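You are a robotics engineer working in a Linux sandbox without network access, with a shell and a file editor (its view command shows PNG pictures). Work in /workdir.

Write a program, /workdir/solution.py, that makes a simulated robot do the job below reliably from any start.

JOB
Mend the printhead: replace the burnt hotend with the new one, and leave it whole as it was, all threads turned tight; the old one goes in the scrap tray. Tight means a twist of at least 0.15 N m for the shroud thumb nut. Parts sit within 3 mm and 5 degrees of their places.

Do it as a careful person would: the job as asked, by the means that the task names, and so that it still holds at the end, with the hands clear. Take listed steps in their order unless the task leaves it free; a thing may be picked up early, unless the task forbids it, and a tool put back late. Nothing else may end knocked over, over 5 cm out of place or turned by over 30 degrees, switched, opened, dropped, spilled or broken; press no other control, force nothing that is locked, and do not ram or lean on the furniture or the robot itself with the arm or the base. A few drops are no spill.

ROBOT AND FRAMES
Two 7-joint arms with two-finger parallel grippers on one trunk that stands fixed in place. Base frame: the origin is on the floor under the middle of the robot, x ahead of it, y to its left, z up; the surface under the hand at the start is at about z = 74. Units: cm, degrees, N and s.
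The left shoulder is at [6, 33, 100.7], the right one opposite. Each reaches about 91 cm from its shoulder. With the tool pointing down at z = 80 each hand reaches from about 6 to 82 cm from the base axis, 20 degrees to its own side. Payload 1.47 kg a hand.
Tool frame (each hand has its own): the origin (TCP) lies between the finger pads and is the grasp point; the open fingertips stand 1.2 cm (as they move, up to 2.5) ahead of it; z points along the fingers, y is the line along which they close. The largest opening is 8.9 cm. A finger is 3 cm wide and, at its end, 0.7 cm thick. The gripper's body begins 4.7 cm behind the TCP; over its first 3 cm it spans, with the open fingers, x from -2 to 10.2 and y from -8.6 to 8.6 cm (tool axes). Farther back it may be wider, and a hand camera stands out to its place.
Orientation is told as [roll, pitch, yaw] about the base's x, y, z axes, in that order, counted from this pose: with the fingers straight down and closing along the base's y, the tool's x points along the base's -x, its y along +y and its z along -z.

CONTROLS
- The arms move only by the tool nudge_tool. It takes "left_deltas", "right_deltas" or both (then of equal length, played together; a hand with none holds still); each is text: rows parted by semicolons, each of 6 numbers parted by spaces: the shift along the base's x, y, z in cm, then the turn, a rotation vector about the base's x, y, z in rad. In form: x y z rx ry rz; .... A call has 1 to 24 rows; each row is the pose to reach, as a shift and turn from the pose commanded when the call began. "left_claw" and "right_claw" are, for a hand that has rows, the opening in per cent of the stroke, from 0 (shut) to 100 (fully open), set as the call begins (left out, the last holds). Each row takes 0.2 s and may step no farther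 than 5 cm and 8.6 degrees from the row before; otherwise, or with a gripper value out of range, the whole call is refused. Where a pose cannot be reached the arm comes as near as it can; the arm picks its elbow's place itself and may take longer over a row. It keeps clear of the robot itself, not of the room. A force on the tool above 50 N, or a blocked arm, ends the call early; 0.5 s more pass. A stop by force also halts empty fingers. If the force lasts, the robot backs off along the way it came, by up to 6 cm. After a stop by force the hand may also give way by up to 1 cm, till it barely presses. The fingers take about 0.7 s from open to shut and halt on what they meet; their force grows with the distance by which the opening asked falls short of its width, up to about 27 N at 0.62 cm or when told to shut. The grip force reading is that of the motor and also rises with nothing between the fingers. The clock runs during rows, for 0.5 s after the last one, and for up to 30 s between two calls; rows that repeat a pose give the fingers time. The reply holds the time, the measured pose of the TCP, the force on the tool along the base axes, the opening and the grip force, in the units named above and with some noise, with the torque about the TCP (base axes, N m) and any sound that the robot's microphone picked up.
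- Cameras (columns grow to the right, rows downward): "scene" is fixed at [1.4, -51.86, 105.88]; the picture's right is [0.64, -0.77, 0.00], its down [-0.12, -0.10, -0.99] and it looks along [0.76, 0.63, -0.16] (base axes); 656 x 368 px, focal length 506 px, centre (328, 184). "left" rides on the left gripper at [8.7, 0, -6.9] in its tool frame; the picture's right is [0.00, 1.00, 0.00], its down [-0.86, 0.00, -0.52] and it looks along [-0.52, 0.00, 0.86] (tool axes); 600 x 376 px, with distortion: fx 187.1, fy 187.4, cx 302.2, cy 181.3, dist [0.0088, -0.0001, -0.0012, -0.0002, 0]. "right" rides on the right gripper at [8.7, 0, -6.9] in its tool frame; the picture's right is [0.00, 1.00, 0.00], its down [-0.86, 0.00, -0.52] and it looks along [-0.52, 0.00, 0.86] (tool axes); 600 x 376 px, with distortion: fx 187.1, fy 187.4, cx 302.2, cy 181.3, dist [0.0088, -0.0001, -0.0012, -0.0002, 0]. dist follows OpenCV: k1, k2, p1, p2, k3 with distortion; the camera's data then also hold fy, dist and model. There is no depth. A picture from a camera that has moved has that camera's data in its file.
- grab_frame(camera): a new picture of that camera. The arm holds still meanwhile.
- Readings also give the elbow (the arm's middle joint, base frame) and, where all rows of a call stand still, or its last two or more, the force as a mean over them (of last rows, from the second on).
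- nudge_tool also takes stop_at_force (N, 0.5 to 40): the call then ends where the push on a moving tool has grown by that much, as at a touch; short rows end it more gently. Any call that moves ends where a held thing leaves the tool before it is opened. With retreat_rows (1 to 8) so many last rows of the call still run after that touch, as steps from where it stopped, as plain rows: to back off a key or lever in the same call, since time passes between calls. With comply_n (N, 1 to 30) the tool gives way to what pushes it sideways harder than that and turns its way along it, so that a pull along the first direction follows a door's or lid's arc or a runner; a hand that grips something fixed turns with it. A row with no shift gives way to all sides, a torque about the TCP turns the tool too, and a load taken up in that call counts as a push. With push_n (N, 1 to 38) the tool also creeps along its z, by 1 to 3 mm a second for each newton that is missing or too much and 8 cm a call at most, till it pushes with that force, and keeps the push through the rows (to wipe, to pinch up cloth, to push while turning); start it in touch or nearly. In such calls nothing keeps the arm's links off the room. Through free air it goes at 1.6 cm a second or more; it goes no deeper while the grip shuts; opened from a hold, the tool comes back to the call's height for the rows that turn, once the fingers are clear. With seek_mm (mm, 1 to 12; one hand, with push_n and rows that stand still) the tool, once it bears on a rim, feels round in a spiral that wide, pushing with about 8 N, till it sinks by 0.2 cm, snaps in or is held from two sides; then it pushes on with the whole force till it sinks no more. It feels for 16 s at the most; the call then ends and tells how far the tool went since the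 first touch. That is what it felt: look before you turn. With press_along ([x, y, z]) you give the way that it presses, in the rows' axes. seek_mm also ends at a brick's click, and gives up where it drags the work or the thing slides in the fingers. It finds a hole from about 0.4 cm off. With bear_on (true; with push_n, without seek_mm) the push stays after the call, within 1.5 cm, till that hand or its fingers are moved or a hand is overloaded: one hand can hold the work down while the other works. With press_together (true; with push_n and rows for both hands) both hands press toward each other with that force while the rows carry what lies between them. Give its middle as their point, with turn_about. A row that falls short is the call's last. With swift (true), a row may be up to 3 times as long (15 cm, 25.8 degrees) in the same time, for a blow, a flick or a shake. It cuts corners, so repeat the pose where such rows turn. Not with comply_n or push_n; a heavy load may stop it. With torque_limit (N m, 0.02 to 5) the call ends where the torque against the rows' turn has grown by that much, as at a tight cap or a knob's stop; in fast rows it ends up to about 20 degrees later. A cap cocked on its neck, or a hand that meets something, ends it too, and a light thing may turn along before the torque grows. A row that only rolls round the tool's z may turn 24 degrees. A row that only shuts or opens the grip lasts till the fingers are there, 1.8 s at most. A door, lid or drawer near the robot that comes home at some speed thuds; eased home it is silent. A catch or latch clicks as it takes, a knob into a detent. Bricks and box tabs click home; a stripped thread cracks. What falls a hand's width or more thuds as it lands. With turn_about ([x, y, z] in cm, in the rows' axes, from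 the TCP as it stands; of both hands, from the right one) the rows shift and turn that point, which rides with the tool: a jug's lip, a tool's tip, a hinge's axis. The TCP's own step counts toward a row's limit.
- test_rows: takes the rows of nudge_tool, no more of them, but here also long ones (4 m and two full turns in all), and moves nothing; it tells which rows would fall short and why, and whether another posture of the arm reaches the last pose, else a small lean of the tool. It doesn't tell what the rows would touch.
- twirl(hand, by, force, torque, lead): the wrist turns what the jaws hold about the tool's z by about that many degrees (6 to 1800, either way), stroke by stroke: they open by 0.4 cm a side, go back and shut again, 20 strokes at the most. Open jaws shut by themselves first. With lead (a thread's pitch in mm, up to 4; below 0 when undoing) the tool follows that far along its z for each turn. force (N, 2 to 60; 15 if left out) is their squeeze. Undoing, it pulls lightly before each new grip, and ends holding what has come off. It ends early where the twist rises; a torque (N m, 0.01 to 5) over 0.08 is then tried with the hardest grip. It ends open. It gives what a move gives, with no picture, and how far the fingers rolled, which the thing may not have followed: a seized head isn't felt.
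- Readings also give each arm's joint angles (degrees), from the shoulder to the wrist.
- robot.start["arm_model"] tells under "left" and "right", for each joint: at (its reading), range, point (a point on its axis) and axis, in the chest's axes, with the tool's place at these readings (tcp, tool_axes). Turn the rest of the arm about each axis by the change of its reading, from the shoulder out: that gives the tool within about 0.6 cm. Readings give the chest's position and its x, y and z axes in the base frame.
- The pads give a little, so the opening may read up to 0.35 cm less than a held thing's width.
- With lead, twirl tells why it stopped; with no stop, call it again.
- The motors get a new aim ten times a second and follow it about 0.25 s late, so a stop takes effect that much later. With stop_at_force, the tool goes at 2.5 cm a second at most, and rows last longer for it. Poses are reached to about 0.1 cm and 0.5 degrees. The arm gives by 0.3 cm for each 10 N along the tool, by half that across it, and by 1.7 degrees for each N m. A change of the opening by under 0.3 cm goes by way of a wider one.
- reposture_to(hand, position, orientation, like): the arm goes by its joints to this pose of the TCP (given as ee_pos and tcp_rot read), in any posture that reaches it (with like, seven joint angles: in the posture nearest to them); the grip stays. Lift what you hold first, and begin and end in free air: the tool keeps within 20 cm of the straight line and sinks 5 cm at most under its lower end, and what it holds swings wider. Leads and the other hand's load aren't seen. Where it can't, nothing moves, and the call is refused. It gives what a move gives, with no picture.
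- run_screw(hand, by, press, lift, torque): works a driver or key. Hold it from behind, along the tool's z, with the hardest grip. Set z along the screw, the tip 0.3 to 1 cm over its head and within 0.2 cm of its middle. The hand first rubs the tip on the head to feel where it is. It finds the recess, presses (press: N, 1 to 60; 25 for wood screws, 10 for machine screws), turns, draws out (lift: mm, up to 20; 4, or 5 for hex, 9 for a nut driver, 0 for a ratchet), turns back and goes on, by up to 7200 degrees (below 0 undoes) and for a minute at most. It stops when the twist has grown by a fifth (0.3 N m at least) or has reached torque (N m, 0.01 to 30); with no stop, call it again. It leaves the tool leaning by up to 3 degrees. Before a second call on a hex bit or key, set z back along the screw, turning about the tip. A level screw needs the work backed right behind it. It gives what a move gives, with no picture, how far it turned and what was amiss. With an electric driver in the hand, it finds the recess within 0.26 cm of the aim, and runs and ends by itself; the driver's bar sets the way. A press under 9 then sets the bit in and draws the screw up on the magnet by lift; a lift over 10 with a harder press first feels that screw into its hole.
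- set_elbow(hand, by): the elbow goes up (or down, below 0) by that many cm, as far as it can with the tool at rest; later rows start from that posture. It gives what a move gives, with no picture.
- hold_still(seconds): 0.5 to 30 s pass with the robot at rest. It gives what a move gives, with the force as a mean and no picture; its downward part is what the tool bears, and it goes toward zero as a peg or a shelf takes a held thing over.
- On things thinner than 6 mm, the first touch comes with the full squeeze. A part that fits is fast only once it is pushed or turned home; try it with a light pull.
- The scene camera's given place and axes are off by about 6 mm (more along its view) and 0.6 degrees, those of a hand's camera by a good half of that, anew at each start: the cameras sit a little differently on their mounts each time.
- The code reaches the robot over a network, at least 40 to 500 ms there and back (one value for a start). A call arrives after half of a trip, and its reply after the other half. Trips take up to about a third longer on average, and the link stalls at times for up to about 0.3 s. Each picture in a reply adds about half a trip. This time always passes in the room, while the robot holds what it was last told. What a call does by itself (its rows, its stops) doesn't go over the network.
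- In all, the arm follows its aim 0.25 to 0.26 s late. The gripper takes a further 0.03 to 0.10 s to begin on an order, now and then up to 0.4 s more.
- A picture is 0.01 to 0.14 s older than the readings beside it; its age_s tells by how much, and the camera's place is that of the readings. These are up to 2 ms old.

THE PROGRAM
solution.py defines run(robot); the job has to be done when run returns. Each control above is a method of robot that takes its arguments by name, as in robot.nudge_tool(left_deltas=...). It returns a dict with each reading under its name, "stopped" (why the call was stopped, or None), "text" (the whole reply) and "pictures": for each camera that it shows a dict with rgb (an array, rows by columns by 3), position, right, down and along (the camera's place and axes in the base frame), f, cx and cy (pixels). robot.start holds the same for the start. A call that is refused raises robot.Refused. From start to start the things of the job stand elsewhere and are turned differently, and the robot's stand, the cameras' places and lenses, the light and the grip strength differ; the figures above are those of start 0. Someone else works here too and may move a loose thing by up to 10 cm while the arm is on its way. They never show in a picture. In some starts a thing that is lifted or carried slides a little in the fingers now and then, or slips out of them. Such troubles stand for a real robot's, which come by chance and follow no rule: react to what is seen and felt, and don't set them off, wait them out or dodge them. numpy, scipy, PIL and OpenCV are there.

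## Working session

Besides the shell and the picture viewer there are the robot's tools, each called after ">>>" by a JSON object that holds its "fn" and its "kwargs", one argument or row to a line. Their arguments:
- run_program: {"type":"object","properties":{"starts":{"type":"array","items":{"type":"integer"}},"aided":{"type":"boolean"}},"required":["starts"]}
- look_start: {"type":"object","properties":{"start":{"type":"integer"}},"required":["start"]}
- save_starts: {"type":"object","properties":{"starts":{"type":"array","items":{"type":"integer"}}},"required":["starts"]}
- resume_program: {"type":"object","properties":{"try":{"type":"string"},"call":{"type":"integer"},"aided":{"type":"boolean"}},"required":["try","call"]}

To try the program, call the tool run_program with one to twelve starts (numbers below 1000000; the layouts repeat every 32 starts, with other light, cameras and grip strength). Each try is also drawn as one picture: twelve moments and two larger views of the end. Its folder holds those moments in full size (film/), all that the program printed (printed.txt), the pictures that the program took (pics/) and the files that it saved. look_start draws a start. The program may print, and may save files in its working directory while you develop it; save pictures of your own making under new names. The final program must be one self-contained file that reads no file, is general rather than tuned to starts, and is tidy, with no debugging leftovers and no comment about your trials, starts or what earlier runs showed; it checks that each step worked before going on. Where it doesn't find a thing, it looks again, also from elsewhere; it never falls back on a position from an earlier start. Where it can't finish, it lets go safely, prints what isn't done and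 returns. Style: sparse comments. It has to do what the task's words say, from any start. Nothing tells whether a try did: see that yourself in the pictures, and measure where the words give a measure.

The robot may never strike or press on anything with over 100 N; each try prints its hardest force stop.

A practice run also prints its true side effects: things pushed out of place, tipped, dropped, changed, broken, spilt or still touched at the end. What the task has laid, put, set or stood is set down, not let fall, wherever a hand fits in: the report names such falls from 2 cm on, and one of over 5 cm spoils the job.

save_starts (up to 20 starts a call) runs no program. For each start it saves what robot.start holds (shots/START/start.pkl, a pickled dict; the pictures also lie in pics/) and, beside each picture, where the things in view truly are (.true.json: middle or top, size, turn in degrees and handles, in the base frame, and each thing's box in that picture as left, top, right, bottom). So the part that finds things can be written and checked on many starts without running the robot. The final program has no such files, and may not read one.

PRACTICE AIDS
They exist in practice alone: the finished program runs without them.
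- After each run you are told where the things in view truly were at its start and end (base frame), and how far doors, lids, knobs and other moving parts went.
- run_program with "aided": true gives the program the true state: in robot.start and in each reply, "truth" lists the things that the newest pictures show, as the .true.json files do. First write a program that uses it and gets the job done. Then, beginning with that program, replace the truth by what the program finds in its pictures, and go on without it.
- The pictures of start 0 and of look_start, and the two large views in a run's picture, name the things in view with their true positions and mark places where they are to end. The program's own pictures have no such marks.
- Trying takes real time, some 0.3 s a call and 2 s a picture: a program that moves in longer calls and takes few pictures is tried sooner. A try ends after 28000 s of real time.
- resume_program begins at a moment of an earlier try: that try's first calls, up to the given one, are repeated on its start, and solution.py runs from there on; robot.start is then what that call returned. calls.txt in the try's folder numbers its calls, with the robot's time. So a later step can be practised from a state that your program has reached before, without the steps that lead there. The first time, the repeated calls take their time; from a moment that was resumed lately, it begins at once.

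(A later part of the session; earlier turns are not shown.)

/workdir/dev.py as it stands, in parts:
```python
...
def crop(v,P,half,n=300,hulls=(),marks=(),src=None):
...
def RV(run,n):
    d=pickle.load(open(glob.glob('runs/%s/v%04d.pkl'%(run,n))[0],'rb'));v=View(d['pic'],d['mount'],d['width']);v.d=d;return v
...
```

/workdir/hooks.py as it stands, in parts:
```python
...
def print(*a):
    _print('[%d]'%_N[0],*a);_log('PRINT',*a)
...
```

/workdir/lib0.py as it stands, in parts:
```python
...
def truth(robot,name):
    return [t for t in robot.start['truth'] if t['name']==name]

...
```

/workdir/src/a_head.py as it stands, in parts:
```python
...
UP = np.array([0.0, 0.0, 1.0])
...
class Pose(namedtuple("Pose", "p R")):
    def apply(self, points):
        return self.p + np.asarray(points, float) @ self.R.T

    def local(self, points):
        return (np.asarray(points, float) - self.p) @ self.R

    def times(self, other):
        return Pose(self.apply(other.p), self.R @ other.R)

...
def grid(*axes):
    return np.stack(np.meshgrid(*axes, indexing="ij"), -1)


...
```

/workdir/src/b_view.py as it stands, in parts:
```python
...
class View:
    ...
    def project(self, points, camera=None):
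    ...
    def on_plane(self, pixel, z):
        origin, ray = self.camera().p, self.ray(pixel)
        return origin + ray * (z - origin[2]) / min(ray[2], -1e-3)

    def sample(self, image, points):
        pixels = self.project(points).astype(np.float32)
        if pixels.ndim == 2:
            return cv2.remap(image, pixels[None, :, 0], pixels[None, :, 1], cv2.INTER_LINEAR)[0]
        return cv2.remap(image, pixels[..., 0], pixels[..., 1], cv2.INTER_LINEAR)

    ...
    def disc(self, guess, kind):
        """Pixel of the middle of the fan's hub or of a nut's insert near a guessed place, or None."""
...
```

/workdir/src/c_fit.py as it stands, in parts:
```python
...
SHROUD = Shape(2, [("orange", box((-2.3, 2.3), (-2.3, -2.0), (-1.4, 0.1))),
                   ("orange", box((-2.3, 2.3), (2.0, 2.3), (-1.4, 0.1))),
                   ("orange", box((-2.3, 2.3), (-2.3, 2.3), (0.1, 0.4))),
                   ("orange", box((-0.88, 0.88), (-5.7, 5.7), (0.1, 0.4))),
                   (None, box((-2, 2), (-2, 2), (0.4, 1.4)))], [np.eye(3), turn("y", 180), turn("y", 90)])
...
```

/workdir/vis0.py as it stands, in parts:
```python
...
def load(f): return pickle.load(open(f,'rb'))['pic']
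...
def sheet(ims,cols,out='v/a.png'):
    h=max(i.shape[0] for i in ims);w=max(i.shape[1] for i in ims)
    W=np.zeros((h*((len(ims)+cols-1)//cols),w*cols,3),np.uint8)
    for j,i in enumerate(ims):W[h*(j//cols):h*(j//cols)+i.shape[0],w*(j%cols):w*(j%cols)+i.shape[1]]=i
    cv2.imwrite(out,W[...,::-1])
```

```bash
cd /workdir && cat src/f_job.py
```

```text
# ---------------------------------------------------------------- handling

HOVER = 4.5
LOOKOUTS = [(52, 16, 99, 10, -20), (56, 22, 96, 20, -25), (48, 13, 102, 10, -30)]


class Handling:
    """Finding, picking up, carrying and setting down."""

    def __init__(self, robot):
        readings = dict(robot.start)
        self.hands = [Hand(robot, name, readings) for name in ("left", "right")]
        self.main = self.hands[0]
        self.scene = Scene()

    def lookout(self, hand, number):
        x, y, z, yaw, pitch = LOOKOUTS[number]
        return Pose(np.array([x, y * hand.side, z], float), tool_axes(yaw * hand.side, pitch))

    def fits(self, hand, tool, part, head=True):
        """Whether the hand can be at this pose with its fingers open round the part."""
        if not hand.reaches(tool):
            return False
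        points = tool.apply(gripper_points(part.opening))
        return points[:, 2].min() > BENCH + 0.25 and self.scene.clearance(points, part, head).min() > 0.4

    def travel(self, hand, target, opening=None):
        """Goes to a pose by the lowest way that is clear."""
        for other in self.hands:
            if other is not hand and np.linalg.norm(other.pose.p - other.home.p) > 3 and target is not hand.home:
                self.travel(other, other.home)
        start = hand.pose
        if flat_distance(start.p, target.p) > 0.8 or angle_between(start.R, target.R) > 6:
            points = gripper_points(round(max(hand.width, opening or 0), 1))
            if hand.part:
                points = np.vstack([points, hand.hold.apply(hand.part.points)])
            for height in np.arange(min(start.p[2], target.p[2]), BENCH + 27, 0.5):
                a, b = (pose.shifted(UP * max(0, height - pose.p[2])) for pose in (start, target))
                swept = np.vstack([pose.apply(points) for pose in [a] + hand.line(a, b, 2.0)])
                if swept[:, 2].min() > BENCH + 1 and self.scene.clearance(swept, hand.part).min() > 0.9:
                    break
            if a.p[2] > start.p[2] + 0.1:
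                hand.move(a, step=2.0)
            hand.move(b, opening)
            if b.p[2] < target.p[2] + 0.1:
                return
        hand.move(target, opening, step=1.5)

    def find(self, part):
        """Looks for a loose part: from where the hands are, then from farther off."""
        hands = sorted(self.hands, key=lambda hand: hand is not self.main)
        for number, hand in product(range(len(LOOKOUTS)), hands):
            self.travel(hand, self.lookout(hand, number), None if hand.part else 8.85)
            pose = self.scene.search(part, hand.look())
            if pose is not None:
                part.pose, part.missing = pose, False
                return
        raise GiveUp(f"the {part.name} is nowhere to be seen")

    def check_place(self, hand, part):
        """Looks at a loose part from near by; tells whether it is where it was thought to be."""
        view, before = hand.look(), part.pose
        pose, score = fit(part.shape, [view], before, (0.7, 0.7, 0, 0, 0, 10))
        if score < 0.5:
            pose = self.scene.search(part, view)
        if pose is None:
            part.lost(before)
            raise Trouble(f"the {part.name} is not where it was")
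        part.pose = pose
        return flat_distance(pose.p, before.p) < 1.2 and angle_between(pose.R, before.R) < 12

    def spots(self, part):
        """Poses in which a part may be put by, the handiest first."""
        scene, spots = self.scene, self.scene.open_spots
        spots = spots[scene.clearance(spots + UP, part) > 3.9]
        spots = spots[[not scene.in_tray(spot, 1) and scene.card.local(spot)[0] < -8 for spot in spots]]
        yaw = yaw_and_tilt(part.pose.R @ TOOL_DOWN)[0]
        choices = product(spots, range(-165, 181, 15))
        for spot, swing in sorted(choices, key=lambda c: flat_distance(c[0], part.pose.p) + abs(c[1]) / 12):
            pose = part.shape.lying(spot, yaw + swing, np.eye(3))
            if scene.clearance(pose.apply(part.shape.corners), part).min() > 2.9:
                yield pose

    def plan(self, part, goals, to_seat):
        """Hand, grip and where to take the part: to a goal, or else to a spot from which it can get there."""
        ways = [(hand, grip) for hand in sorted(self.hands, key=lambda hand: hand is not self.main)
                for grip in part.grips]
        ways.sort(key=lambda way: -round(-way[1].R[2, 2], 2))
        picks = [(hand, grip) for hand, grip in ways if self.fits(hand, part.pose.times(grip), part, not part.seated)]
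        if part.seated:
            picks = [(hand, grip) for hand, grip in picks if hand is self.main and grip.R[2, 2] < -0.99]
        if to_seat:
            ways = [(hand, grip) for hand, grip in ways if hand is self.main and grip.R[2, 2] < -0.99]
        lies_clear = self.scene.clearance(part.pose.apply(part.shape.corners), part).min() > 0.6
        ends = []
        for hand, grip in ways:
            goal = next((goal for goal in goals if self.fits(hand, goal.times(grip), part, not to_seat)), None)
            if goal is None:
                continue
            ends.append((hand, grip))
            if any(hand is h and grip is g for h, g in picks) and (lies_clear or not to_seat):
                return hand, grip, goal, True
        for spot in self.spots(part) if picks and ends else ():
            if any(self.fits(hand, spot.times(grip), part) for hand, grip in ends[:6]):
                for hand, grip in picks[:6]:
                    if self.fits(hand, spot.times(grip), part):
                        return hand, grip, spot, False
        raise Trouble(f"there is no way to move the {part.name}")

    def fetch(self, part, goals, to_seat=False):
        """Gets a part into a hand that can take it to one of the goals; returns both."""
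        for _ in range(6):
            hand, grip, goal, final = self.plan(part, goals, to_seat)
            self.travel(hand, part.pose.times(grip).shifted(UP * HOVER), part.opening + 1)
            if not part.seated and not self.check_place(hand, part):
                continue
            self.reach_round(hand, part, grip)
            self.take(hand, part, grip)
            if final:
                return hand, goal
            self.set_down(hand, goal)
        raise Trouble(f"the {part.name} could not be fetched")

    def reach_round(self, hand, part, grip):
        tool = part.pose.times(grip)
        hand.move(tool.shifted(UP * 3), part.opening, step=1.0)
        hand.settle(tool.shifted(UP * 3), 0.2)
        if hand.feel(tool.p - hand.pose.p, 5, step=0.35):
            hand.move(tool.shifted(UP * HOVER), step=1.0)
            raise Trouble(f"the fingers met something at the {part.name}")
        hand.settle(tool, 0.06 if part.seated else 0.15)

    def take(self, hand, part, grip):
        hand.set_fingers(0)
        if abs(hand.width - part.width) > 0.4:
            hand.set_fingers(part.opening)
            hand.move(hand.pose.shifted(UP * HOVER), step=1.5)
            raise Trouble(f"the fingers did not get hold of the {part.name}")
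        place = hand.pose.local(part.pose.p)
        hand.part, hand.hold = part, Pose(place * [1, 0, 1], grip.R.T)
        if hand is self.main and part is not self.scene.burnt:
            hand.hold = self.seen_hold(hand)
        self.lift(hand)

    def lift(self, hand):
        """Draws the held part up out of its seat, or out from beside the printhead."""
        part, scene = hand.part, self.scene
        shifts = [UP * 1.8] if part.seated else []
        if not part.seated and scene.clearance(part.pose.apply(part.shape.corners), part).min() < 0.6:
            away = scene.head.local(part.pose.p)
            away = unit(scene.head.R @ ((away - np.clip(away, (-2.6, -6.6, 0), (3.7, 6.6, 0))) * [1, 1, 0]))
            shifts = [UP * 0.4, away * 1.2, UP * 1.8]
        for shift in shifts:
            if hand.feel(shift, 12, step=0.2) and shift[2] > 1:
                hand.let_go(part.opening)
                raise Trouble(f"the {part.name} does not come free")
        part.seated = False

    def seen_hold(self, hand):
        """The held part's pose in the tool's frame, if it has not moved along the fingers."""
        part, tool, view = hand.part, hand.pose, hand.look()
        pose, score = fit(part.shape, [view], tool.times(hand.hold), (0.5, 0, 0, 0, 0, 0), tool.R)
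        if score < 0.35:
            raise Trouble(f"the {part.name} does not lie right in the fingers")
        if part.mark:
            kind, height = part.mark
            mark = pose.apply([0, 0, height])
            pixel = view.disc(mark, kind)
            if pixel is None:
                raise Trouble(f"the {part.name} does not lie right in the fingers")
            pose = pose.shifted(view.on_plane(pixel, mark[2]) - mark)
        return tool.inverse().times(pose)

    def set_down(self, hand, goal):
        part = hand.part
        tool = goal.times(hand.hold.inverse())
        self.travel(hand, tool.shifted(UP * 2.6))
        touched = hand.feel(tool.p + UP * 0.6 - hand.pose.p, 3, step=0.35) or hand.feel(-UP * 1.8, 2.5)
        if touched and hand.pose.p[2] > tool.p[2] + 1.2:
            hand.move(hand.pose.shifted(UP * 3), step=1.0)
            raise Trouble(f"something is in the way of the {part.name}")
        hand.let_go(part.width + 1.2)
        part.pose = Pose(np.r_[part.pose.p[:2], goal.p[2]], goal.R)
        hand.move(hand.pose.shifted(UP * HOVER), step=1.2)

    def put_by(self, hand):
        part, grip = hand.part, hand.hold.inverse()
        part.pose = hand.pose.times(hand.hold)
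        spot = next((spot for spot in self.spots(part) if self.fits(hand, spot.times(grip), part)), None)
        if spot is None:
            raise GiveUp(f"there is no room for the {part.name}")
        self.set_down(hand, spot)
        self.check_place(hand, part)

    def regroup(self):
        """Puts by what is held, and finds what has gone astray."""
        for hand in self.hands:
            if hand.part:
                self.put_by(hand)
        for part in self.scene.parts + [self.scene.tray]:
            if part.missing:
                self.find(part)


# ---------------------------------------------------------------- the job

class Job(Handling):
    def survey(self):
        scene, views = self.scene, {hand: [] for hand in self.hands}
        for number in range(len(LOOKOUTS)):
            for hand in sorted(self.hands, key=lambda hand: hand.side * hand.pose.p[1]):
                hand.move(self.lookout(hand, number), 8.85, step=4.0)
            for hand in self.hands:
                views[hand].append(hand.look())
            every = sum(views.values(), [])
            if scene.find_head(every) and scene.find_card(every) and scene.find_open_spots(every):
                break
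        else:
            raise GiveUp("the printhead was not found")
        self.main = self.hands[0 if scene.head.p[1] > -2 else 1]
        for part in (scene.tray, scene.new):
            poses = [pose for pose in (scene.search(part, view) for view in every) if pose is not None]
            part.pose, part.missing = (poses[0], False) if poses else (None, True)
        self.calibrate()
        scene.find_card(views[self.main])

    def calibrate(self):
        """Finds the printhead and the main camera's true place together, from looks all round."""
        hand, scene, sights = self.main, self.scene, []

        def marks(values):
            head = Pose(values[6:9], turn("z", values[9]))
            return head, head.apply([(0, STUD_SPAN, EAR_TOP + 1.7), (0, -STUD_SPAN, EAR_TOP + 1.7),
                                     (0, 0, EAR_TOP + 0.94 + values[10])])

        def misfit(values):
            places = marks(values)[1]
            errors = [(view.project(places[i], view.camera(values[:6])) - pixel) / 0.3 for view, i, pixel in sights]
            return np.concatenate(errors + [values[:3] / 0.5, values[3:6] / 0.012, [(values[8] - BENCH) / 0.02],
                                            (values[6:10] - start[6:10]) / 5, values[10:] / 0.04])

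        values = start = np.r_[hand.mount, scene.head.p, heading(scene.head.R[:, 0]), 0]
        for back, up, yaw in [(2, 17, 25), (0, 11.5, 25), (0, 11.5, 80), (0, 11.5, 130), (0, 11.5, 190), (0, 11.5, 255)]:
            tool = Pose(scene.head.apply([-back, 0, up]), tool_axes(yaw * hand.side))
            while scene.clearance(tool.apply(gripper_points(8.85))).min() < 1.5:
                tool = tool.shifted([-1, 0, 0.5])
            self.travel(hand, tool, 8.85)
            view = hand.look()
            nuts = [fit(NUT, [view], nut.seat, (1, 1, 0, 0, 0, 0), blurs=(5, 2.5, 0.8))[0] for nut in scene.nuts]
            guesses = [nut.apply([0, 0, 0.85]) for nut in nuts]
            guesses.append(np.mean(guesses, 0) - UP * 0.76)
            for i, guess in enumerate(guesses):
                pixel = view.disc(guess, "hub" if i == 2 else "insert")
                if pixel is not None:
                    sights.append((view, i, pixel))
            result = least_squares(misfit, values, loss="soft_l1", x_scale="jac")
            values = result.x
            hand.mount[:] = values[:6]
            scene.place_head(marks(values)[0])
        if len(sights) < 10 or np.median(abs(result.fun[:2 * len(sights)])) > 2:
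            raise Trouble("the looks at the printhead do not agree")

    def stud_grip(self, nut):
        """The grip that closes across the printhead's front, clear of the fan."""
        return nut.grips[0 if self.main.side > 0 else 1]

    def take_off_nut(self, nut):
        hand, grip = self.main, self.stud_grip(nut)
        if not nut.seated:
            return
        self.travel(hand, nut.pose.times(grip).shifted(UP * 3), nut.opening)
        self.reach_round(hand, nut, grip)
        turned = 0
        while turned < 2 * THREAD_DEGREES:
            rolled, stopped = hand.twirl(-1800, force=40)
            turned += max(rolled, 200)
            if "come off" in stopped:
                break
        else:
            hand.move(hand.pose.shifted(UP * HOVER), nut.opening, step=1.0)
            raise Trouble("a thumb nut does not come off")
        hand.part, hand.hold = nut, grip.inverse()
        hand.set_fingers(0)
        self.lift(hand)
        self.put_by(hand)

    def take_off_shroud(self):
        shroud = self.scene.shroud
        if shroud.seated:
            hand, _ = self.fetch(shroud, list(islice(self.spots(shroud), 20)))
            self.put_by(hand)

    def tray_places(self):
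        scene, part = self.scene, self.scene.burnt
        offsets = sorted(product((0, -1.3, 1.3, -2.6, 2.6), (0, -1.1, 1.1, -2.1, 2.1)), key=lambda o: np.hypot(*o))
        places = [part.shape.lying(scene.tray.pose.apply([x, y, 0]), yaw, np.eye(3)).shifted(UP * 0.4)
                  for x, y in offsets for yaw in range(0, 360, 15)]
        return [place for place in places if scene.in_tray(place.apply(part.shape.corners), -0.9).all()]

    def scrap_old_hotend(self):
        scene, part = self.scene, self.scene.burnt
        hand, goal = self.fetch(part, self.tray_places())
        grip = hand.hold.inverse()
        for _ in range(4):
            self.travel(hand, goal.times(grip).shifted(UP * 3.5))
            same = self.check_place(hand, scene.tray)
            goal = next((place for place in self.tray_places() if self.fits(hand, place.times(grip), part)), None)
            if goal is None:
                raise Trouble("the scrap tray is out of this hand's reach")
            if same:
                break
        self.set_down(hand, goal)
        self.check_place(hand, part)
        if not scene.in_tray(part.pose.p, -0.8):
            raise Trouble("the burnt hotend is not in the tray")

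    def bring_over_seat(self, part, above, slack):
        """Fetches a part and holds it at an offset from its seat; returns the tool's pose with the part home."""
        if part.shape is NUT:
            goals = [Pose(part.seat.p, part.seat.R @ turn("z", yaw)) for yaw in (0, 180)]
        else:
            goals = [part.seat]
        hand, goal = self.fetch(part, goals, to_seat=True)
        if part.shape is NUT:
            goal = Pose(goal.p, goal.R @ self.stud_grip(part).R @ hand.hold.R)
        self.travel(hand, goal.times(hand.hold.inverse()).shifted(above))
        before, hand.hold = hand.hold, self.seen_hold(hand)
        if np.linalg.norm(hand.hold.p - before.p) > slack:
            raise Trouble(f"the {part.name} has slid in the fingers")
        tool = goal.times(hand.hold.inverse())
        hand.settle(tool.shifted(above), 0.04)
        return tool

    def sink_onto_studs(self, tool):
        hand = self.main
        hand.feel(UP * (tool.p[2] - hand.pose.p[2] - 0.5), 3, step=0.1)
        if hand.pose.p[2] > tool.p[2] + 0.25:
            hand.rows(np.zeros((5, 6)), push_n=6, seek_mm=3)
        if hand.pose.p[2] > tool.p[2] + 0.25:
            hand.feel(UP * 2, 12, step=0.2)
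            raise Trouble(f"the {hand.part.name} does not go onto its stud")

    def leave_in_seat(self, part):
        hand = self.main
        hand.let_go(part.opening)
        part.pose, part.seated = part.seat, True
        hand.move(hand.pose.shifted(UP * 3), step=1.0)
        view = hand.look()
        pose, score = fit(part.shape, [view], part.seat, (0.3, 0.3, 0, 0, 0, 3))
        if score < 0.5 or np.linalg.norm(pose.p - part.seat.p) > 0.3 or angle_between(pose.R, part.seat.R) > 4:
            raise Trouble(f"the {part.name} does not sit right")

    def fit_new_hotend(self):
        hand, part, inward = self.main, self.scene.new, self.scene.head.R[:, 0]
        tool = self.bring_over_seat(part, UP * 1.9 - inward * 0.3, 0.25)
        # Low enough for the fins to meet the fork, yet with the collar above it; then the neck drops in.
        placed = not hand.feel(UP * (tool.p[2] + 1.08 - hand.pose.p[2]), 3, step=0.1)
        placed = placed and hand.feel(inward * 0.8, 2.5, step=0.04)
        for force in (6, 14) if placed else ():
            hand.feel(UP * (tool.p[2] - hand.pose.p[2] - 0.4), force, step=0.1)
            if hand.pose.p[2] < tool.p[2] + 0.15:
                return self.leave_in_seat(part)
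        hand.feel(UP * 2, 15, step=0.2)
        raise Trouble("the new hotend does not go into its cradle")

    def fit_shroud(self):
        self.sink_onto_studs(self.bring_over_seat(self.scene.shroud, UP * 1.7, 0.12))
        self.leave_in_seat(self.scene.shroud)

    def nut_gap(self, nut):
        """How far a nut on its stud stands above its seat, or None if it is not seen there."""
        view = self.main.look()
        pose, score = fit(NUT, [view], nut.seat.shifted(UP * 0.2), (0, 0, 0.5, 0, 0, 0))
        pixel = view.disc(pose.apply([0, 0, 0.85]), "insert") if score > 0.35 else None
        if pixel is None:
            return None
        gaps = np.arange(-0.5, 1.5, 0.01)
        errors = np.linalg.norm(view.project(nut.seat.p + np.outer(gaps + 0.85, UP)) - pixel, axis=1)
        return gaps[errors.argmin()] if errors.min() < 4 else None

    def fit_nut(self, nut):
        hand, grip = self.main, self.stud_grip(nut)
        if nut.seated:
            self.travel(hand, nut.pose.times(grip).shifted(UP * 3), nut.opening)
            self.reach_round(hand, nut, grip)
        else:
            tool = self.bring_over_seat(nut, UP * (THREAD_LENGTH + 1), 0.12)
            self.sink_onto_studs(tool.shifted(UP * THREAD_LENGTH))
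            hand.part, nut.seated = None, True
        turned, tight = 0, False
        while not tight and turned < THREAD_DEGREES + 600:
            rolled, stopped = hand.twirl(int(np.clip(THREAD_DEGREES + 200 - turned, 200, 1800)), force=20, torque=TIGHT)
            turned += max(rolled, 50)
            tight = "rose to the torque" in stopped
        for torque in (0.19, 0.17):
            tight = tight or "rose to the torque" in hand.twirl(120, force=40, torque=torque)[1]
        hand.move(hand.pose.shifted(UP * 1.5), step=0.7)
        self.travel(hand, nut.seat.times(grip).shifted(UP * 3), nut.opening + 1)
        gap = self.nut_gap(nut)
        if gap is None:
            nut.lost(nut.seat)
            raise Trouble("a thumb nut is not on its stud")
        nut.pose = nut.seat.shifted(UP * gap)
        if gap > 0.2 or not tight:
            raise Trouble("a thumb nut is not tight yet")

    def attempt(self, step, *arguments):
        for _ in range(6):
            try:
                if self.scene.card is not None:
                    self.regroup()
                return step(*arguments)
            except Trouble as trouble:
                print(f"Trying again: {trouble}.")
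        raise GiveUp("the step failed six times")

    def stand_back(self):
        for hand in self.hands:
            try:
                if hand.part:
                    self.put_by(hand)
                if self.scene.card is not None:
                    self.travel(hand, hand.home)
            except (Trouble, GiveUp) as trouble:
                print(f"While standing back: {trouble}.")


def run(robot):
    job = Job(robot)
    first, second = job.scene.nuts
    steps = [("find the printhead", job.survey),
             ("take off the first thumb nut", job.take_off_nut, first),
             ("take off the second thumb nut", job.take_off_nut, second),
             ("take off the fan shroud", job.take_off_shroud),
             ("put the burnt hotend in the scrap tray", job.scrap_old_hotend),
             ("fit the new hotend", job.fit_new_hotend),
             ("fit the fan shroud", job.fit_shroud),
             ("fit and tighten the first thumb nut", job.fit_nut, first),
             ("fit and tighten the second thumb nut", job.fit_nut, second)]
    try:
        while steps:
            job.attempt(*steps[0][1:])
            steps.pop(0)
        print("The printhead is mended.")
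    except (GiveUp, robot.Refused) as reason:
        print(f"Stopped: {reason}. Not done: {'; '.join(step[0] for step in steps)}.")
    job.stand_back()
```

```bash
cd /workdir && cat hooks.py build.py dev.py look.py; ls runs | tail -20; nproc; free -g
```

```text
# ======== development hooks (never in the final program)
import pickle as _pk, time as _tm, traceback as _tb, functools as _ft
_N=[0];_JOB=[None];_LOGF=[None]
def _log(*a):
    with open('log.txt','a') as f: f.write(' '.join(map(str,a))+'\n')
_print=print
def print(*a):
    _print('[%d]'%_N[0],*a);_log('PRINT',*a)
def _r(a,n=2): return np.round(np.asarray(a,float),n).tolist()
def _ps(P): 
    y,t=yaw_and_tilt(P.R if P.R[2,2]<0 else P.R@TOOL_DOWN);return '%s y%.1f t%s'%(_r(P.p),y,_r(np.degrees(t[:2]),1))
_call=Hand.call
def _call2(self,control,**k):
    _N[0]+=1
    try: return _call(self,control,**k)
    finally:
        r=self.readings;ex={a:b for a,b in k.items() if not a.endswith('deltas') and a!='hand'}
        n=len(k.get(self.name+'_deltas','').split(';'))
        _log('%4d %6.1f %s %s'%(_N[0],r['time'],self.name[0],control[:5]),n,_ps(self.pose),'w',self.width,'F',_r(r.get(self.name+'_ft_force'),1),'J7',self.read('joint angles')[6],{a.replace('stop_at_','').replace(self.name+'_',''):round(float(b),2) for a,b in ex.items()} or '',r.get('fingers rolled','') if control=='twirl' else '',(r['stopped'] or '')[-150:][:100])
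Hand.call=_call2
def _look(self):
    _N[0]+=1
    f=self.robot.grab_frame(camera=self.name);p=f['pictures'][self.name]
    _pk.dump(dict(pic=p,mount=self.mount.copy(),width=self.width,truth=f.get('truth'),tool=tuple(self.pose),hold=self.part and tuple(self.hold)),open('v%04d.pkl'%_N[0],'wb'))
    _log('%4d look'%_N[0],self.name)
    for t in f.get('truth') or []:
        if 'centre' in t and np.linalg.norm(np.array(t['centre'])-self.pose.p)<9.5 and self.pose.p[2]<90:
            _log('        truth',t['name'],t['centre'],t['yaw'],t.get('tilt'),t.get('foot_top_z'),'in tool',_r(self.pose.local(t['centre'])))
    return View(p,self.mount,self.width)
Hand.look=_look
_fit=fit
def fit(shape,views,start,spread,*a,**k):
    P,s=_fit(shape,views,start,spread,*a,**k);_log('        fit',shape.colours[0],_ps(P),'moved',_r(P.p-start.p),'score %.2f'%s);return P,s
def _wrap(cls,name,fmt=None):
    f=getattr(cls,name)
    @_ft.wraps(f)
    def g(self,*a,**k):
        t=_tm.process_time();r=f(self,*a,**k);_log('     ==',name,'cpu %.1f'%(_tm.process_time()-t),fmt(self,a,r) if fmt else '');return r
    setattr(cls,name,g)
_wrap(Handling,'plan',lambda s,a,r:(a[0].name,r[0].name,'grip',_ps(r[1]),'to',_ps(r[2]),r[3]))
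_wrap(Handling,'seen_hold',lambda s,a,r:_r(r.p))
_wrap(Job,'nut_gap',lambda s,a,r:r)
_wrap(Job,'calibrate',lambda s,a,r:(_ps(s.scene.head),_r(s.main.mount,3)))
_wrap(Job,'survey',lambda s,a,r:(_ps(s.scene.card),s.scene.card_width,[p.pose and _ps(p.pose) for p in (s.scene.tray,s.scene.new)]))
def _state(job):
    sc=job.scene;tp=lambda P:None if P is None else tuple(P);al=sc.parts+[sc.tray]
    return dict(head=tp(sc.head),card=tp(sc.card),cw=sc.card_width,spots=sc.open_spots,main=job.hands.index(job.main),
        parts=[(tp(p.pose),p.seated,p.missing) for p in al],hands=[(h.mount.copy(),h.part and al.index(h.part),tp(h.hold)) for h in job.hands])
def _restore(job,d):
    sc=job.scene;tp=lambda P:None if P is None else Pose(*P);al=sc.parts+[sc.tray]
    sc.place_head(tp(d['head']));sc.card=tp(d['card']);sc.card_width=d['cw'];sc.open_spots=d['spots'];job.main=job.hands[d['main']]
    for p,(a,b,c) in zip(al,d['parts']):p.pose,p.seated,p.missing=tp(a),b,c
    for h,(m,i,H) in zip(job.hands,d['hands']):h.mount[:]=m;h.part=None if i is None else al[i];h.hold=tp(H)
_attempt=Job.attempt;_STEP=[0]
def _attempt2(self,step,*a):
    _STEP[0]+=1
    if RESUME:
        if _STEP[0]<RESUME['step']: return
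        if _STEP[0]==RESUME['step']:
            _restore(self,RESUME['state']);_N[0]=RESUME['n']-1;self.main.call('hold_still',seconds=0.5)
    if _STEP[0]>STOP_AFTER or _STEP[0] in SKIP: return
    _log('STEP',_STEP[0],step.__name__,'after call',_N[0],'real %.0f'%(_tm.time()-_T0))
    _pk.dump(dict(step=_STEP[0],n=_N[0],state=_state(self)),open('step%d.pkl'%_STEP[0],'wb'))
    return _attempt(self,step,*a)
Job.attempt=_attempt2
_T0=_tm.time()
_run=run
def run(robot):
    if 'truth' in robot.start:_pk.dump(robot.start['truth'],open('truth.pkl','wb'))
    try:_run(robot)
    except Exception: _log(_tb.format_exc());raise
    _log('END real %.0f'%(_tm.time()-_T0))
"""build.py final | dev [stop=N] [skip=a,b] [resume=runs/X/stepN.pkl]"""
import sys,glob,pickle,base64
s=''.join(open(f).read() for f in sorted(glob.glob('src/*.py')))
if sys.argv[1]!='final':
    o=dict(a.split('=') for a in sys.argv[2:])
    s+=open('hooks.py').read()+'STOP_AFTER=%s\nSKIP=[%s]\n'%(o.get('stop',99),o.get('skip',''))
    if 'resume' in o:
        b=open(o['resume'],'rb').read();print('resume at call',pickle.loads(b)['n'])
        s+='import base64\nRESUME=_pk.loads(base64.b64decode(%r))\n'%base64.b64encode(b)
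    else:s+='RESUME=None\n'
    if 'extra' in o:s+=open(o['extra']).read()
open('solution.py','w').write(s);compile(s,'solution.py','exec');print(len(s.splitlines()),'lines')
import glob,pickle,sys,time
for f in sorted(glob.glob('src/*.py')): exec(compile(open(f).read(),f,'exec'))
from vis0 import sheet
def LV(f,mount=None,hand='left'):
    d=pickle.load(open(f,'rb'))
    return View(d['pic'],np.zeros(6) if mount is None else mount,d['state'].get(hand+'_gripper_width',8.85))
COL={'bench':(110,70,40),'white':(255,255,255),'grey':(70,70,120),'green':(0,255,0),'blue':(0,80,255),'red':(255,0,0),'orange':(255,140,0),'yellow':(255,255,0)}
def paint(v):
    im=np.zeros(v.rgb.shape,np.float32)
    for k,c in COL.items():
        m=v.masks[k][...,None];im=im*(1-m)+m*np.array(c,np.float32)
    im[v.masks['clear']<0.5]=v.rgb[v.masks['clear']<0.5]*0.7+(40,0,40)
    return np.clip(im,0,255).astype(np.uint8)
def crop(v,P,half,n=300,hulls=(),marks=(),src=None):
    c=v.project(np.array(P,float));d=np.linalg.norm(np.array(P)-v.camera().p);h=half/d*187
    M=np.array([[2*h/n,0,c[0]-h],[0,2*h/n,c[1]-h]])
    im=cv2.warpAffine(v.rgb if src is None else src.astype(np.float32),M,(n,n),flags=cv2.INTER_CUBIC|cv2.WARP_INVERSE_MAP)
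    im=np.clip(255*(np.clip(im,0,255)/max(1,np.percentile(im,99.5)))**0.7,0,255).astype(np.uint8).copy()
    for H in hulls:
        q=(v.project(H)-c+h)*n/(2*h);cv2.polylines(im,[cv2.convexHull(np.round(q*16).astype(np.int32))],True,(0,255,255),1,cv2.LINE_AA,4)
    for p in marks:
        q=(v.project(np.array(p,float))-c+h)*n/(2*h);cv2.drawMarker(im,tuple(int(round(a)) for a in q),(255,0,255),0,7)
    return im
def truth_pose(t):
    R=turn('z',t['yaw']+90);c=np.array(t['centre'],float)
    if 'hotend' in t['name']: c=c+R[:,0]*0.3
    if 'tray' in t['name']: R=turn('z',t['yaw'])
    if 'nut' in t['name']: c[2]=np.mean(t['foot_top_z'])
    return Pose(c,R)
def show_fit(v,shape,P,half,n=300):
    return crop(v,P.p,half,n,[P.apply(p) for c,p in shape.pieces])
def err(P,T):
    return 'd',T.local(P.p).round(2),'rot',np.degrees(Rotation.from_matrix(T.R.T@P.R).as_rotvec()).round(1)
def RV(run,n):
    d=pickle.load(open(glob.glob('runs/%s/v%04d.pkl'%(run,n))[0],'rb'));v=View(d['pic'],d['mount'],d['width']);v.d=d;return v
def both(v,box=(60,330,150,450),sc=1.5):
    a,b,c,d=box
    return [cv2.resize(x[a:b,c:d],None,fx=sc,fy=sc,interpolation=cv2.INTER_CUBIC) for x in (np.clip(255*(v.rgb/255)**0.7,0,255).astype(np.uint8),paint(v))]
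from dev import *
ims=[]
for a in sys.argv[1:]:
    r,n=a.split(':');r=r.replace('_','_start')
    for k in n.split(','):ims+=both(RV(r,int(k)))
sheet(ims,4)
004_start0
005_start0
006_start0
007_start0
008_start0
009_start0
010_start0
011_start1
011_start10
011_start13
011_start3
011_start6
011_start8
012_start0
013_start0
014_start0
015_start0
015_start10
016_start0
016_start10
2
               total        used        free      shared  buff/cache   available
Mem:               3           0           3           0           0           3
Swap:              0           0           0
```

```bash
cd /workdir && cat > t3.py <<'E'
from dev import *
ims=[]
for n in (58,129,133):
    v=RV('016_start0',n);d=v.d
    tool=Pose(*d['tool']);hold=Pose(*d['hold']);P=tool.times(hold);mark=P.apply([0,0,1.34])
    print(n,tool.p,mark,v.disc(mark,'hub'),v.project(mark))
    steps=np.arange(-2.2,2.2,0.0125);off=grid(steps,steps,[0.])[:,:,0]
    im=v.sample(v.rgb,mark+off);ims.append(np.clip(255*(im/np.percentile(im,99.5))**0.7,0,255).astype(np.uint8))
    print(np.round(im.mean(-1)[176,::12]))
    print(np.round(im.mean(-1)[::12,176]))
    ims.append(crop(v,P.p,4,352,[P.apply(p) for c,p in SHROUD.pieces],[mark]))
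sheet(ims,4)
E
python3 t3.py; grep -v -E "fit " runs/016_start0/log.txt | sed -n '/STEP 7/,$p' | cut -c1-190 | head -50
```

```text
58 [66.47  5.54 81.99] [66.51937118  5.53694962 80.43950917] [297.5631882  224.82833977] [298.38856321 225.85181907]
[34. 29. 16. 11. 15. 15. 14. 14. 15. 17. 54. 64. 63. 63. 63. 61. 61. 62.
 60. 57. 27. 18. 15. 19. 21. 19. 18. 22. 27. 29.]
[24. 25. 27. 15. 14. 17. 19. 14. 15. 32. 72. 75. 67. 63. 62. 62. 61. 61.
 62. 57. 27.  5.  3.  3.  3.  3.  4. 14. 54. 87.]
129 [56.27  5.32 78.47] [56.33080567  5.32603889 76.73988241] [298.35478826 223.40599854] [297.97652061 224.48507564]
[31. 28. 17. 11.  7.  6.  7.  7.  7.  8. 40. 58. 60. 63. 63. 63. 64. 62.
 62. 60. 30. 18. 23. 19. 15. 14. 14. 20. 20. 26.]
[21. 24. 24. 14. 15. 13. 11.  7. 13. 39. 63. 65. 63. 63. 62. 64. 62. 65.
 66. 47. 15.  4.  4.  4.  5.  5.  6. 23. 46. 51.]
133 [66.51  5.45 83.87] [66.47725383  5.46972451 82.13970353] None [298.64495247 223.06783914]
[39. 33. 20. 15. 17. 16. 15. 16. 15. 20. 59. 67. 67. 67. 67. 66. 63. 63.
 61. 55. 21. 43. 66. 47. 19. 13. 18. 21. 25. 28.]
[25. 25. 33. 27. 21. 20. 20. 16. 10. 23. 59. 79. 73. 69. 66. 66. 67. 66.
 68. 67. 46. 16.  4.  2.  3.  3.  4.  8. 35. 63.]
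STEP 7 fit_shroud after call 121 real 533
     == plan cpu 0.0 ('fan shroud', 'left', 'grip', '[0.0, 0.0, 2.95] y0.0 t[0.0, 0.0]', 'to', '[66.51, 5.54, 79.1] y-0.2 t[0.0, 0.0]', True)
 122  542.9 l nudge 2 [66.11, 5.59, 83.9] y-0.2 t[0.2, -0.0] w 4.21 F [-0.5, 0.3, 0.7] J7 -134.7   
 123  544.5 l nudge 5 [56.45, 5.43, 83.77] y0.3 t[-0.0, 0.2] w 6.61 F [1.2, -0.2, 0.1] J7 -125.0 {'claw': 74.58}  
 124  545.6 l nudge 2 [56.38, 5.32, 82.93] y-0.1 t[-0.1, -0.3] w 6.61 F [0.6, -0.1, 0.2] J7 -124.1 {'claw': 74.58}  
 125 look left
        truth fan shroud [56.3, 5.4, 75.4] -90.0 0 [74.0, 76.8] in tool [0.12, 0.09, 7.53]
 126  547.1 l nudge 3 [56.31, 5.37, 81.3] y-0.0 t[-0.1, -0.2] w 5.6 F [-0.7, -0.8, 0.3] J7 -123.5 {'claw': 63.28}  
 127  549.6 l nudge 9 [56.22, 5.34, 78.37] y-0.0 t[-0.1, -0.2] w 5.6 F [-0.7, 0.0, -0.5] J7 -122.2 {'force': 5.0}  
 128  551.0 l nudge 2 [56.27, 5.32, 78.47] y-0.0 t[0.2, 0.1] w 4.01 F [0.5, -0.3, 3.1] J7 -122.3 {'claw': 0.0}  
 129 look left
        truth fan shroud [56.3, 5.3, 75.4] -90.0 0 [74.0, 76.8] in tool [-0.04, -0.03, 3.07]
     == seen_hold cpu 0.1 [0.03, 0.03, 3.07]
 130  553.1 l nudge 5 [56.25, 5.38, 85.79] y-0.0 t[0.2, 0.1] w 4.01 F [0.4, -0.5, 0.3] J7 -125.7   
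 131  554.7 l nudge 5 [66.6, 5.49, 86.02] y0.0 t[-0.2, 0.0] w 4.01 F [-0.2, -1.4, -0.1] J7 -136.2   
 132  555.9 l nudge 3 [66.51, 5.45, 83.87] y0.0 t[-0.2, 0.0] w 4.01 F [0.6, -0.5, 0.5] J7 -135.6   
 133 look left
        truth new hotend [66.2, 5.6, 78.0] -90.0 0 [76.9, 79.1] in tool [0.31, 0.17, 5.87]
        truth fan shroud [66.6, 5.4, 80.8] -90.0 0 [79.4, 82.3] in tool [-0.09, -0.04, 3.07]
PRINT Trying again: the fan shroud does not lie right in the fingers.
 134  557.5 l nudge 3 [66.46, 5.43, 86.05] y0.0 t[-0.2, 0.0] w 4.01 F [-0.1, 0.4, 0.2] J7 -135.5   
 135  559.2 l nudge 5 [56.24, 5.41, 86.01] y-0.0 t[0.3, 0.1] w 4.01 F [-0.8, 0.3, -0.2] J7 -125.9   
 136  560.9 l nudge 5 [56.21, 5.25, 81.12] y-0.0 t[-0.1, -0.1] w 4.01 F [0.9, 0.4, -0.3] J7 -123.1   
 137  562.7 l nudge 6 [56.2, 5.34, 79.02] y0.0 t[0.0, -0.1] w 4.01 F [0.5, 0.2, -0.5] J7 -122.3 {'force': 3.0}  
 138  564.7 l nudge 13 [56.22, 5.36, 78.47] y0.0 t[0.0, -0.1] w 4.01 F [-0.9, -0.3, 0.4] J7 -122.2 {'force': 2.5}   row 7 (left hand): the force on the tool changed by as much as was asked; 
 139  566.0 l nudge 2 [56.22, 5.36, 78.47] y0.0 t[0.0, -0.1] w 5.26 F [0.0, 0.0, -1.0] J7 -122.2 {'claw': 58.76}  
 140  567.6 l nudge 5 [56.28, 5.42, 82.97] y0.0 t[0.0, -0.1] w 5.26 F [0.0, -0.5, -0.2] J7 -124.3   
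 141 look left
        truth fan shroud [56.3, 5.4, 75.4] -90.0 0 [74.0, 76.8] in tool [-0.01, -0.02, 7.57]
     == plan cpu 0.0 ('fan shroud', 'left', 'grip', '[0.0, 0.0, 2.95] y0.0 t[0.0, 0.0]', 'to', '[66.51, 5.54, 79.1] y-0.2 t[0.0, 0.0]', True)
 142  568.9 l nudge 2 [56.36, 5.34, 82.83] y0.0 t[0.0, -0.1] w 6.55 F [0.1, 0.2, -0.1] J7 -124.3 {'claw': 74.58}  
 143 look left
        truth fan shroud [56.3, 5.4, 75.4] -90.0 0 [74.0, 76.8] in tool [0.07, 0.06, 7.43]
 144  570.5 l nudge 3 [56.27, 5.34, 81.36] y0.0 t[0.0, -0.1] w 5.59 F [0.4, 0.7, 0.2] J7 -123.6 {'claw': 63.28}  
 145  572.9 l nudge 9 [56.27, 5.36, 78.36] y0.0 t[0.0, -0.1] w 5.59 F [-0.2, -0.4, -1.0] J7 -122.4 {'force': 5.0}  
 146  574.4 l nudge 2 [56.26, 5.36, 78.36] y0.0 t[0.0, -0.1] w 4.01 F [0.0, 0.2, 0.2] J7 -122.4 {'claw': 0.0}  
 147 look left
        truth fan shroud [56.3, 5.4, 75.4] -90.0 0 [74.0, 76.8] in tool [-0.03, 0.04, 2.96]
     == seen_hold cpu 0.1 [0.09, -0.03, 2.96]
 148  576.4 l nudge 5 [56.29, 5.39, 85.85] y0.0 t[0.0, -0.1] w 4.01 F [0.6, -0.3, -0.2] J7 -125.9   
 149  578.0 l nudge 5 [66.6, 5.5, 85.85] y0.0 t[0.0, 0.1] w 4.01 F [-0.8, -0.6, -0.3] J7 -136.3   
 150  579.3 l nudge 3 [66.63, 5.55, 83.78] y0.0 t[-0.1, 0.1] w 4.01 F [0.5, -1.1, 0.6] J7 -135.3   
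 151 look left
        truth new hotend [66.2, 5.6, 78.0] -90.0 0 [76.9, 79.1] in tool [0.42, 0.06, 5.78]
        truth fan shroud [66.6, 5.5, 80.9] -90.0 0 [79.4, 82.3] in tool [0.02, -0.04, 2.88]
PRINT Trying again: the fan shroud does not lie right in the fingers.
 152  580.9 l nudge 3 [66.62, 5.57, 85.99] y0.0 t[-0.1, 0.1] w 4.01 F [-0.4, 0.3, -0.8] J7 -136.0   
 153  582.5 l nudge 5 [56.32, 5.49, 85.84] y0.0 t[-0.1, 0.1] w 4.01 F [0.7, 0.1, -0.7] J7 -125.6   
 154  584.2 l nudge 5 [56.22, 5.35, 81.0] y0.0 t[-0.1, 0.1] w 4.01 F [0.2, -0.7, -0.9] J7 -123.5   
 155  586.0 l nudge 6 [56.15, 5.41, 79.05] y0.0 t[-0.1, 0.1] w 4.01 F [-0.4, -0.2, -0.5] J7 -122.8 {'force': 3.0}  
```

View /workdir/v/a.png

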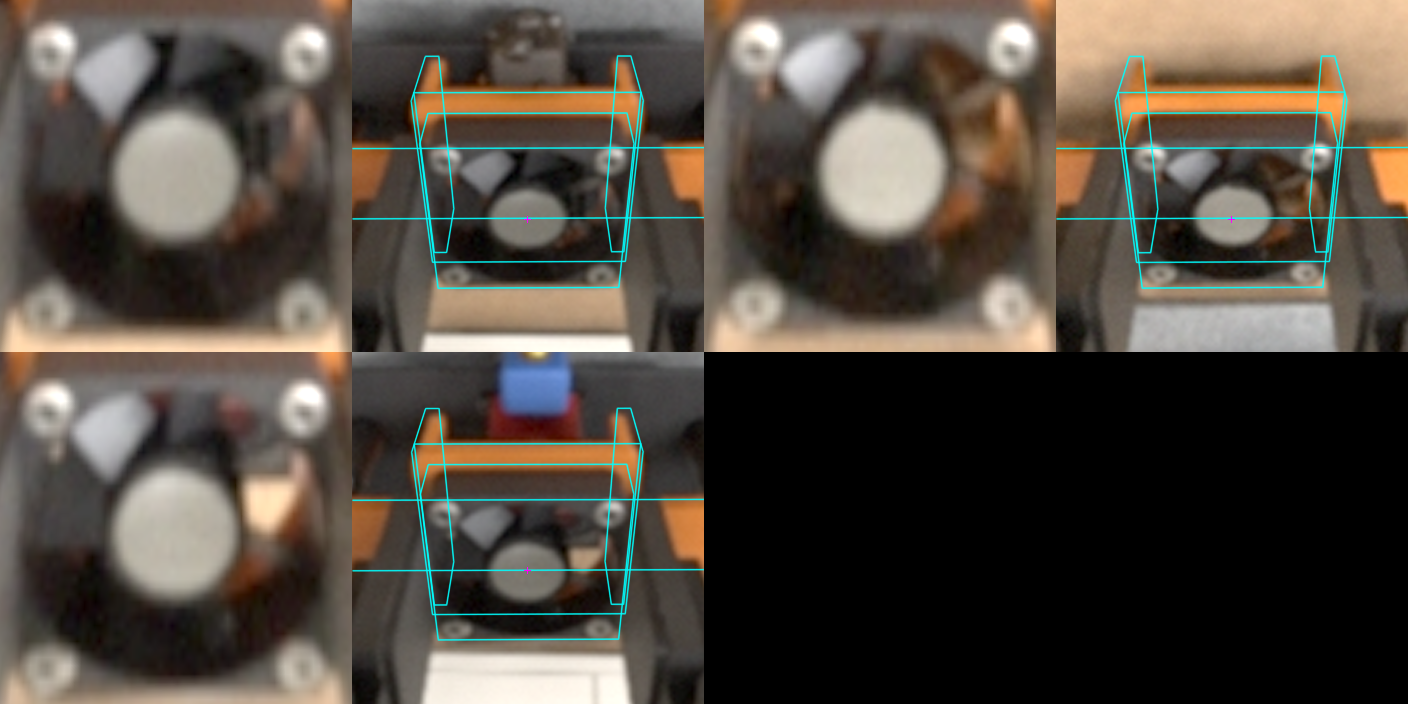

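```bash
cd /workdir && cat > t4.py <<'E'
from dev import *
def disc2(self, guess, kind, dbg=False):
    radius, image = (0.8, self.masks["light"]) if kind == "hub" else (0.45, self.rgb[..., 0] - self.rgb[..., 1])
    angles = np.arange(32) * np.pi / 16
    spokes = np.stack([np.cos(angles), np.sin(angles), 0 * angles], 1)
    terms = spokes + UP
    radii = radius + np.arange(-0.28, 0.29, 0.01)
    middle = np.array(guess, float)
    if kind=='hub': image=np.exp(image)
    for _ in range(4):
        points = middle + spokes[:, None] * radii[:, None]
        profile = cv2.GaussianBlur(self.sample(image, points), (21, 1), 4)
        edge = radii[np.gradient(profile, axis=1).argmin(1)]
        circle = least_squares(lambda x: terms @ x - edge, [0, 0, radius], loss="cauchy", f_scale=0.03)
        middle[:2] += circle.x[:2]
    inl=np.mean(abs(circle.fun) < 0.06)
    if dbg: return middle,circle.x[2],inl
if __name__=='__main__':
  for run in ('016_start0','016_start10'):
    tr=pickle.load(open('runs/%s/truth.pkl'%run,'rb'))
    st=pickle.load(open('runs/%s/step2.pkl'%run,'rb'))['state'];head=Pose(*st['head']);mount=st['hands'][0][0]
    for f in sorted(glob.glob('runs/%s/v*.pkl'%run))[2:8]:
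        v=RV(run,int(f[-8:-4]));v.mount=mount
        for g,k in ((head.apply([0,4.8,7.2]),'insert'),(head.apply([0,-4.8,7.2]),'insert'),(head.apply([0,0,6.44]),'hub')):
            o=v.disc(g,k);m,r,i=disc2(v,g+[.15,-.1,0],k,1)
            print(f[-8:-4],k,None if o is None else (v.on_plane(o,g[2])-g)[:2].round(3),(m-g)[:2].round(3),round(r,2),i)
  for n in (58,129,133,147,151):
    v=RV('016_start0',n);d=v.d
    tool=Pose(*d['tool']);hold=Pose(*d['hold']);P=tool.times(hold);g=P.apply([0,0,1.34])
    m,r,i=disc2(v,g,'hub',1);print(n,tool.local(m).round(3),r,i)
E
python3 t4.py; cat t2.py
```

```text
0007 insert [-0.004 -0.007] [-0.008 -0.008] 0.41 1.0
0007 insert [-0.032 -0.011] [-0.021  0.008] 0.42 1.0
0007 hub [-0.     0.005] [-0.008  0.003] 0.79 1.0
0009 insert [-0.015 -0.016] [-0.012 -0.01 ] 0.42 1.0
0009 insert [0.004 0.006] [-0.013 -0.002] 0.42 1.0
0009 hub [-0.029 -0.008] [-0.015 -0.023] 0.78 1.0
0011 insert [0.01  0.049] [0.023 0.05 ] 0.43 1.0
0011 insert [ 0.01 -0.  ] [0.01  0.001] 0.42 1.0
0011 hub [0.002 0.011] [0.007 0.009] 0.8 1.0
0013 insert [-0.015  0.049] [-0.014  0.019] 0.43 0.96875
0013 insert [-0.003  0.007] [0.002 0.009] 0.43 1.0
0013 hub [-0.005  0.018] [-0.005  0.014] 0.81 1.0
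0015 insert [ 0.026 -0.011] [ 0.027 -0.012] 0.43 1.0
0015 insert [0.041 0.006] [0.031 0.009] 0.43 1.0
0015 hub [-0.018 -0.096] [ 0.033 -0.01 ] 0.77 1.0
0017 insert [-0.002 -0.003] [ 0.003 -0.003] 0.42 1.0
0017 insert [-0.014  0.001] [-0.009 -0.005] 0.4 0.9375
0017 hub [ 0.001 -0.003] [ 0.008 -0.007] 0.79 1.0
0007 insert [-0.005 -0.006] [-0.    -0.008] 0.41 1.0
0007 insert [-0.008 -0.001] [0.006 0.009] 0.43 1.0
0007 hub [0.002 0.005] [0.009 0.001] 0.77 1.0
0009 insert [0.014 0.018] [0.02  0.026] 0.42 1.0
0009 insert [0.009 0.006] [ 0.011 -0.003] 0.42 1.0
0009 hub [ 0.009 -0.002] [ 0.019 -0.005] 0.76 1.0
0011 insert [0.007 0.011] [0.013 0.009] 0.42 1.0
0011 insert [ 0.    -0.008] [ 0.002 -0.012] 0.42 1.0
0011 hub [-0.001 -0.002] [ 0.006 -0.006] 0.76 1.0
0013 insert [-0.008 -0.026] [-0.036 -0.012] 0.4 0.9375
0013 insert [ 0.003 -0.006] [ 0.003 -0.003] 0.42 1.0
0013 hub [0.005 0.005] [0.001 0.004] 0.78 1.0
0015 insert [-0.01   0.011] [-0.009  0.013] 0.42 1.0
0015 insert [0.002 0.024] [0.002 0.019] 0.42 1.0
0015 hub [-0.024 -0.028] [-0.002  0.018] 0.76 1.0
0017 insert [ 0.002 -0.003] [ 0.002 -0.001] 0.41 1.0
0017 insert [-0.009  0.005] [-0.005 -0.002] 0.42 0.9375
0017 hub [0.007 0.014] [0.009 0.009] 0.76 1.0
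58 [-4.50e-02 -1.00e-03  1.55e+00] 0.7731751747325352 1.0
129 [0.015 0.023 1.73 ] 0.7682057699338346 1.0
133 [-0.02   0.005  1.73 ] 0.7688874899018427 1.0
147 [ 0.055 -0.016  1.62 ] 0.770747856410529 1.0
151 [0.046 0.009 1.62 ] 0.7790899607928365 1.0
from dev import *
ims=[]
for r in sorted(glob.glob(sys.argv[1])):
    T={t['name']:t for t in pickle.load(open(r+'/truth.pkl','rb'))}
    V=[LV(r+'/%s.pkl'%n,None,h) for n,h in(('sl','left'),('sr','right'))]
    S=Scene();t0=time.time();ok=S.find_head(V),S.find_card(V),S.find_open_spots(V)
    print(r[5:],ok,'head',(S.head.p-T['fan shroud']['centre'])[:2].round(2),heading(S.head.R[:,0]).round(1),'card',S.card.p[:2].round(1),heading(S.card.R[:,0]).round(1),round(S.card_width),'gap %.1f'%-S.card.local(S.head.p)[0],end=' ')
    if 'leaflet' in T: print(S.card.local(T['leaflet']['centre'])[:2].round(1),T['leaflet']['yaw']+90,end='')
    print()
    for part in (S.tray,S.new):
        for v in V:
            P=S.search(part,v)
            if P is not None: part.pose=P
            if part.name in T: print('     ',part.name,None if P is None else err(P,truth_pose(T[part.name])))
    print('      t %.1f'%(time.time()-t0))
    v=V[0];im=v.rgb.astype(np.uint8).copy()
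    for p in v.project(S.open_spots):cv2.circle(im,tuple(map(int,p)),1,(0,255,0))
    for P,lo,hi in S.obstacles():
        if hi[2]>20: lo,hi=lo,(0,hi[1],30)
        cv2.polylines(im,[cv2.convexHull(v.project(P.apply(box(*zip((lo[0],lo[1],max(lo[2],-1.4 if P is S.tray.pose else 0 if P is S.head or hi[2]>20 else -9)),hi)))).astype(np.int32))],True,(0,255,255))
    ims.append(im)
sheet(ims[:12],3)
```

```bash
cd /workdir && cat > t3.py <<'E'
from dev import *
ims=[]
for r,n in (('016_start0',97),('016_start0',82),('016_start10',85),('016_start10',79)):
    try: v=RV(r,n)
    except Exception as e: print(e);continue
    sm=cv2.GaussianBlur(v.rgb,(0,0),.6)+4;R,G,B=np.log(sm).transpose(2,0,1);u=R-G;w=B-G
    b=v.masks['bench']>.9;u=u-np.median(u[b]);w=w-np.median(w[b])
    a=(slice(20,330),slice(130,470))
    ims+=[np.clip(255*(v.rgb/255)**.7,0,255).astype(np.uint8)[a]]+[cv2.applyColorMap(np.clip(128+k*x,0,255).astype(np.uint8),cv2.COLORMAP_TURBO)[...,::-1][a] for x,k in((u,256),(w,100),(v.masks['light'],64))]
sheet(ims,4)
E
python3 t3.py
```

```text
(no output)
```

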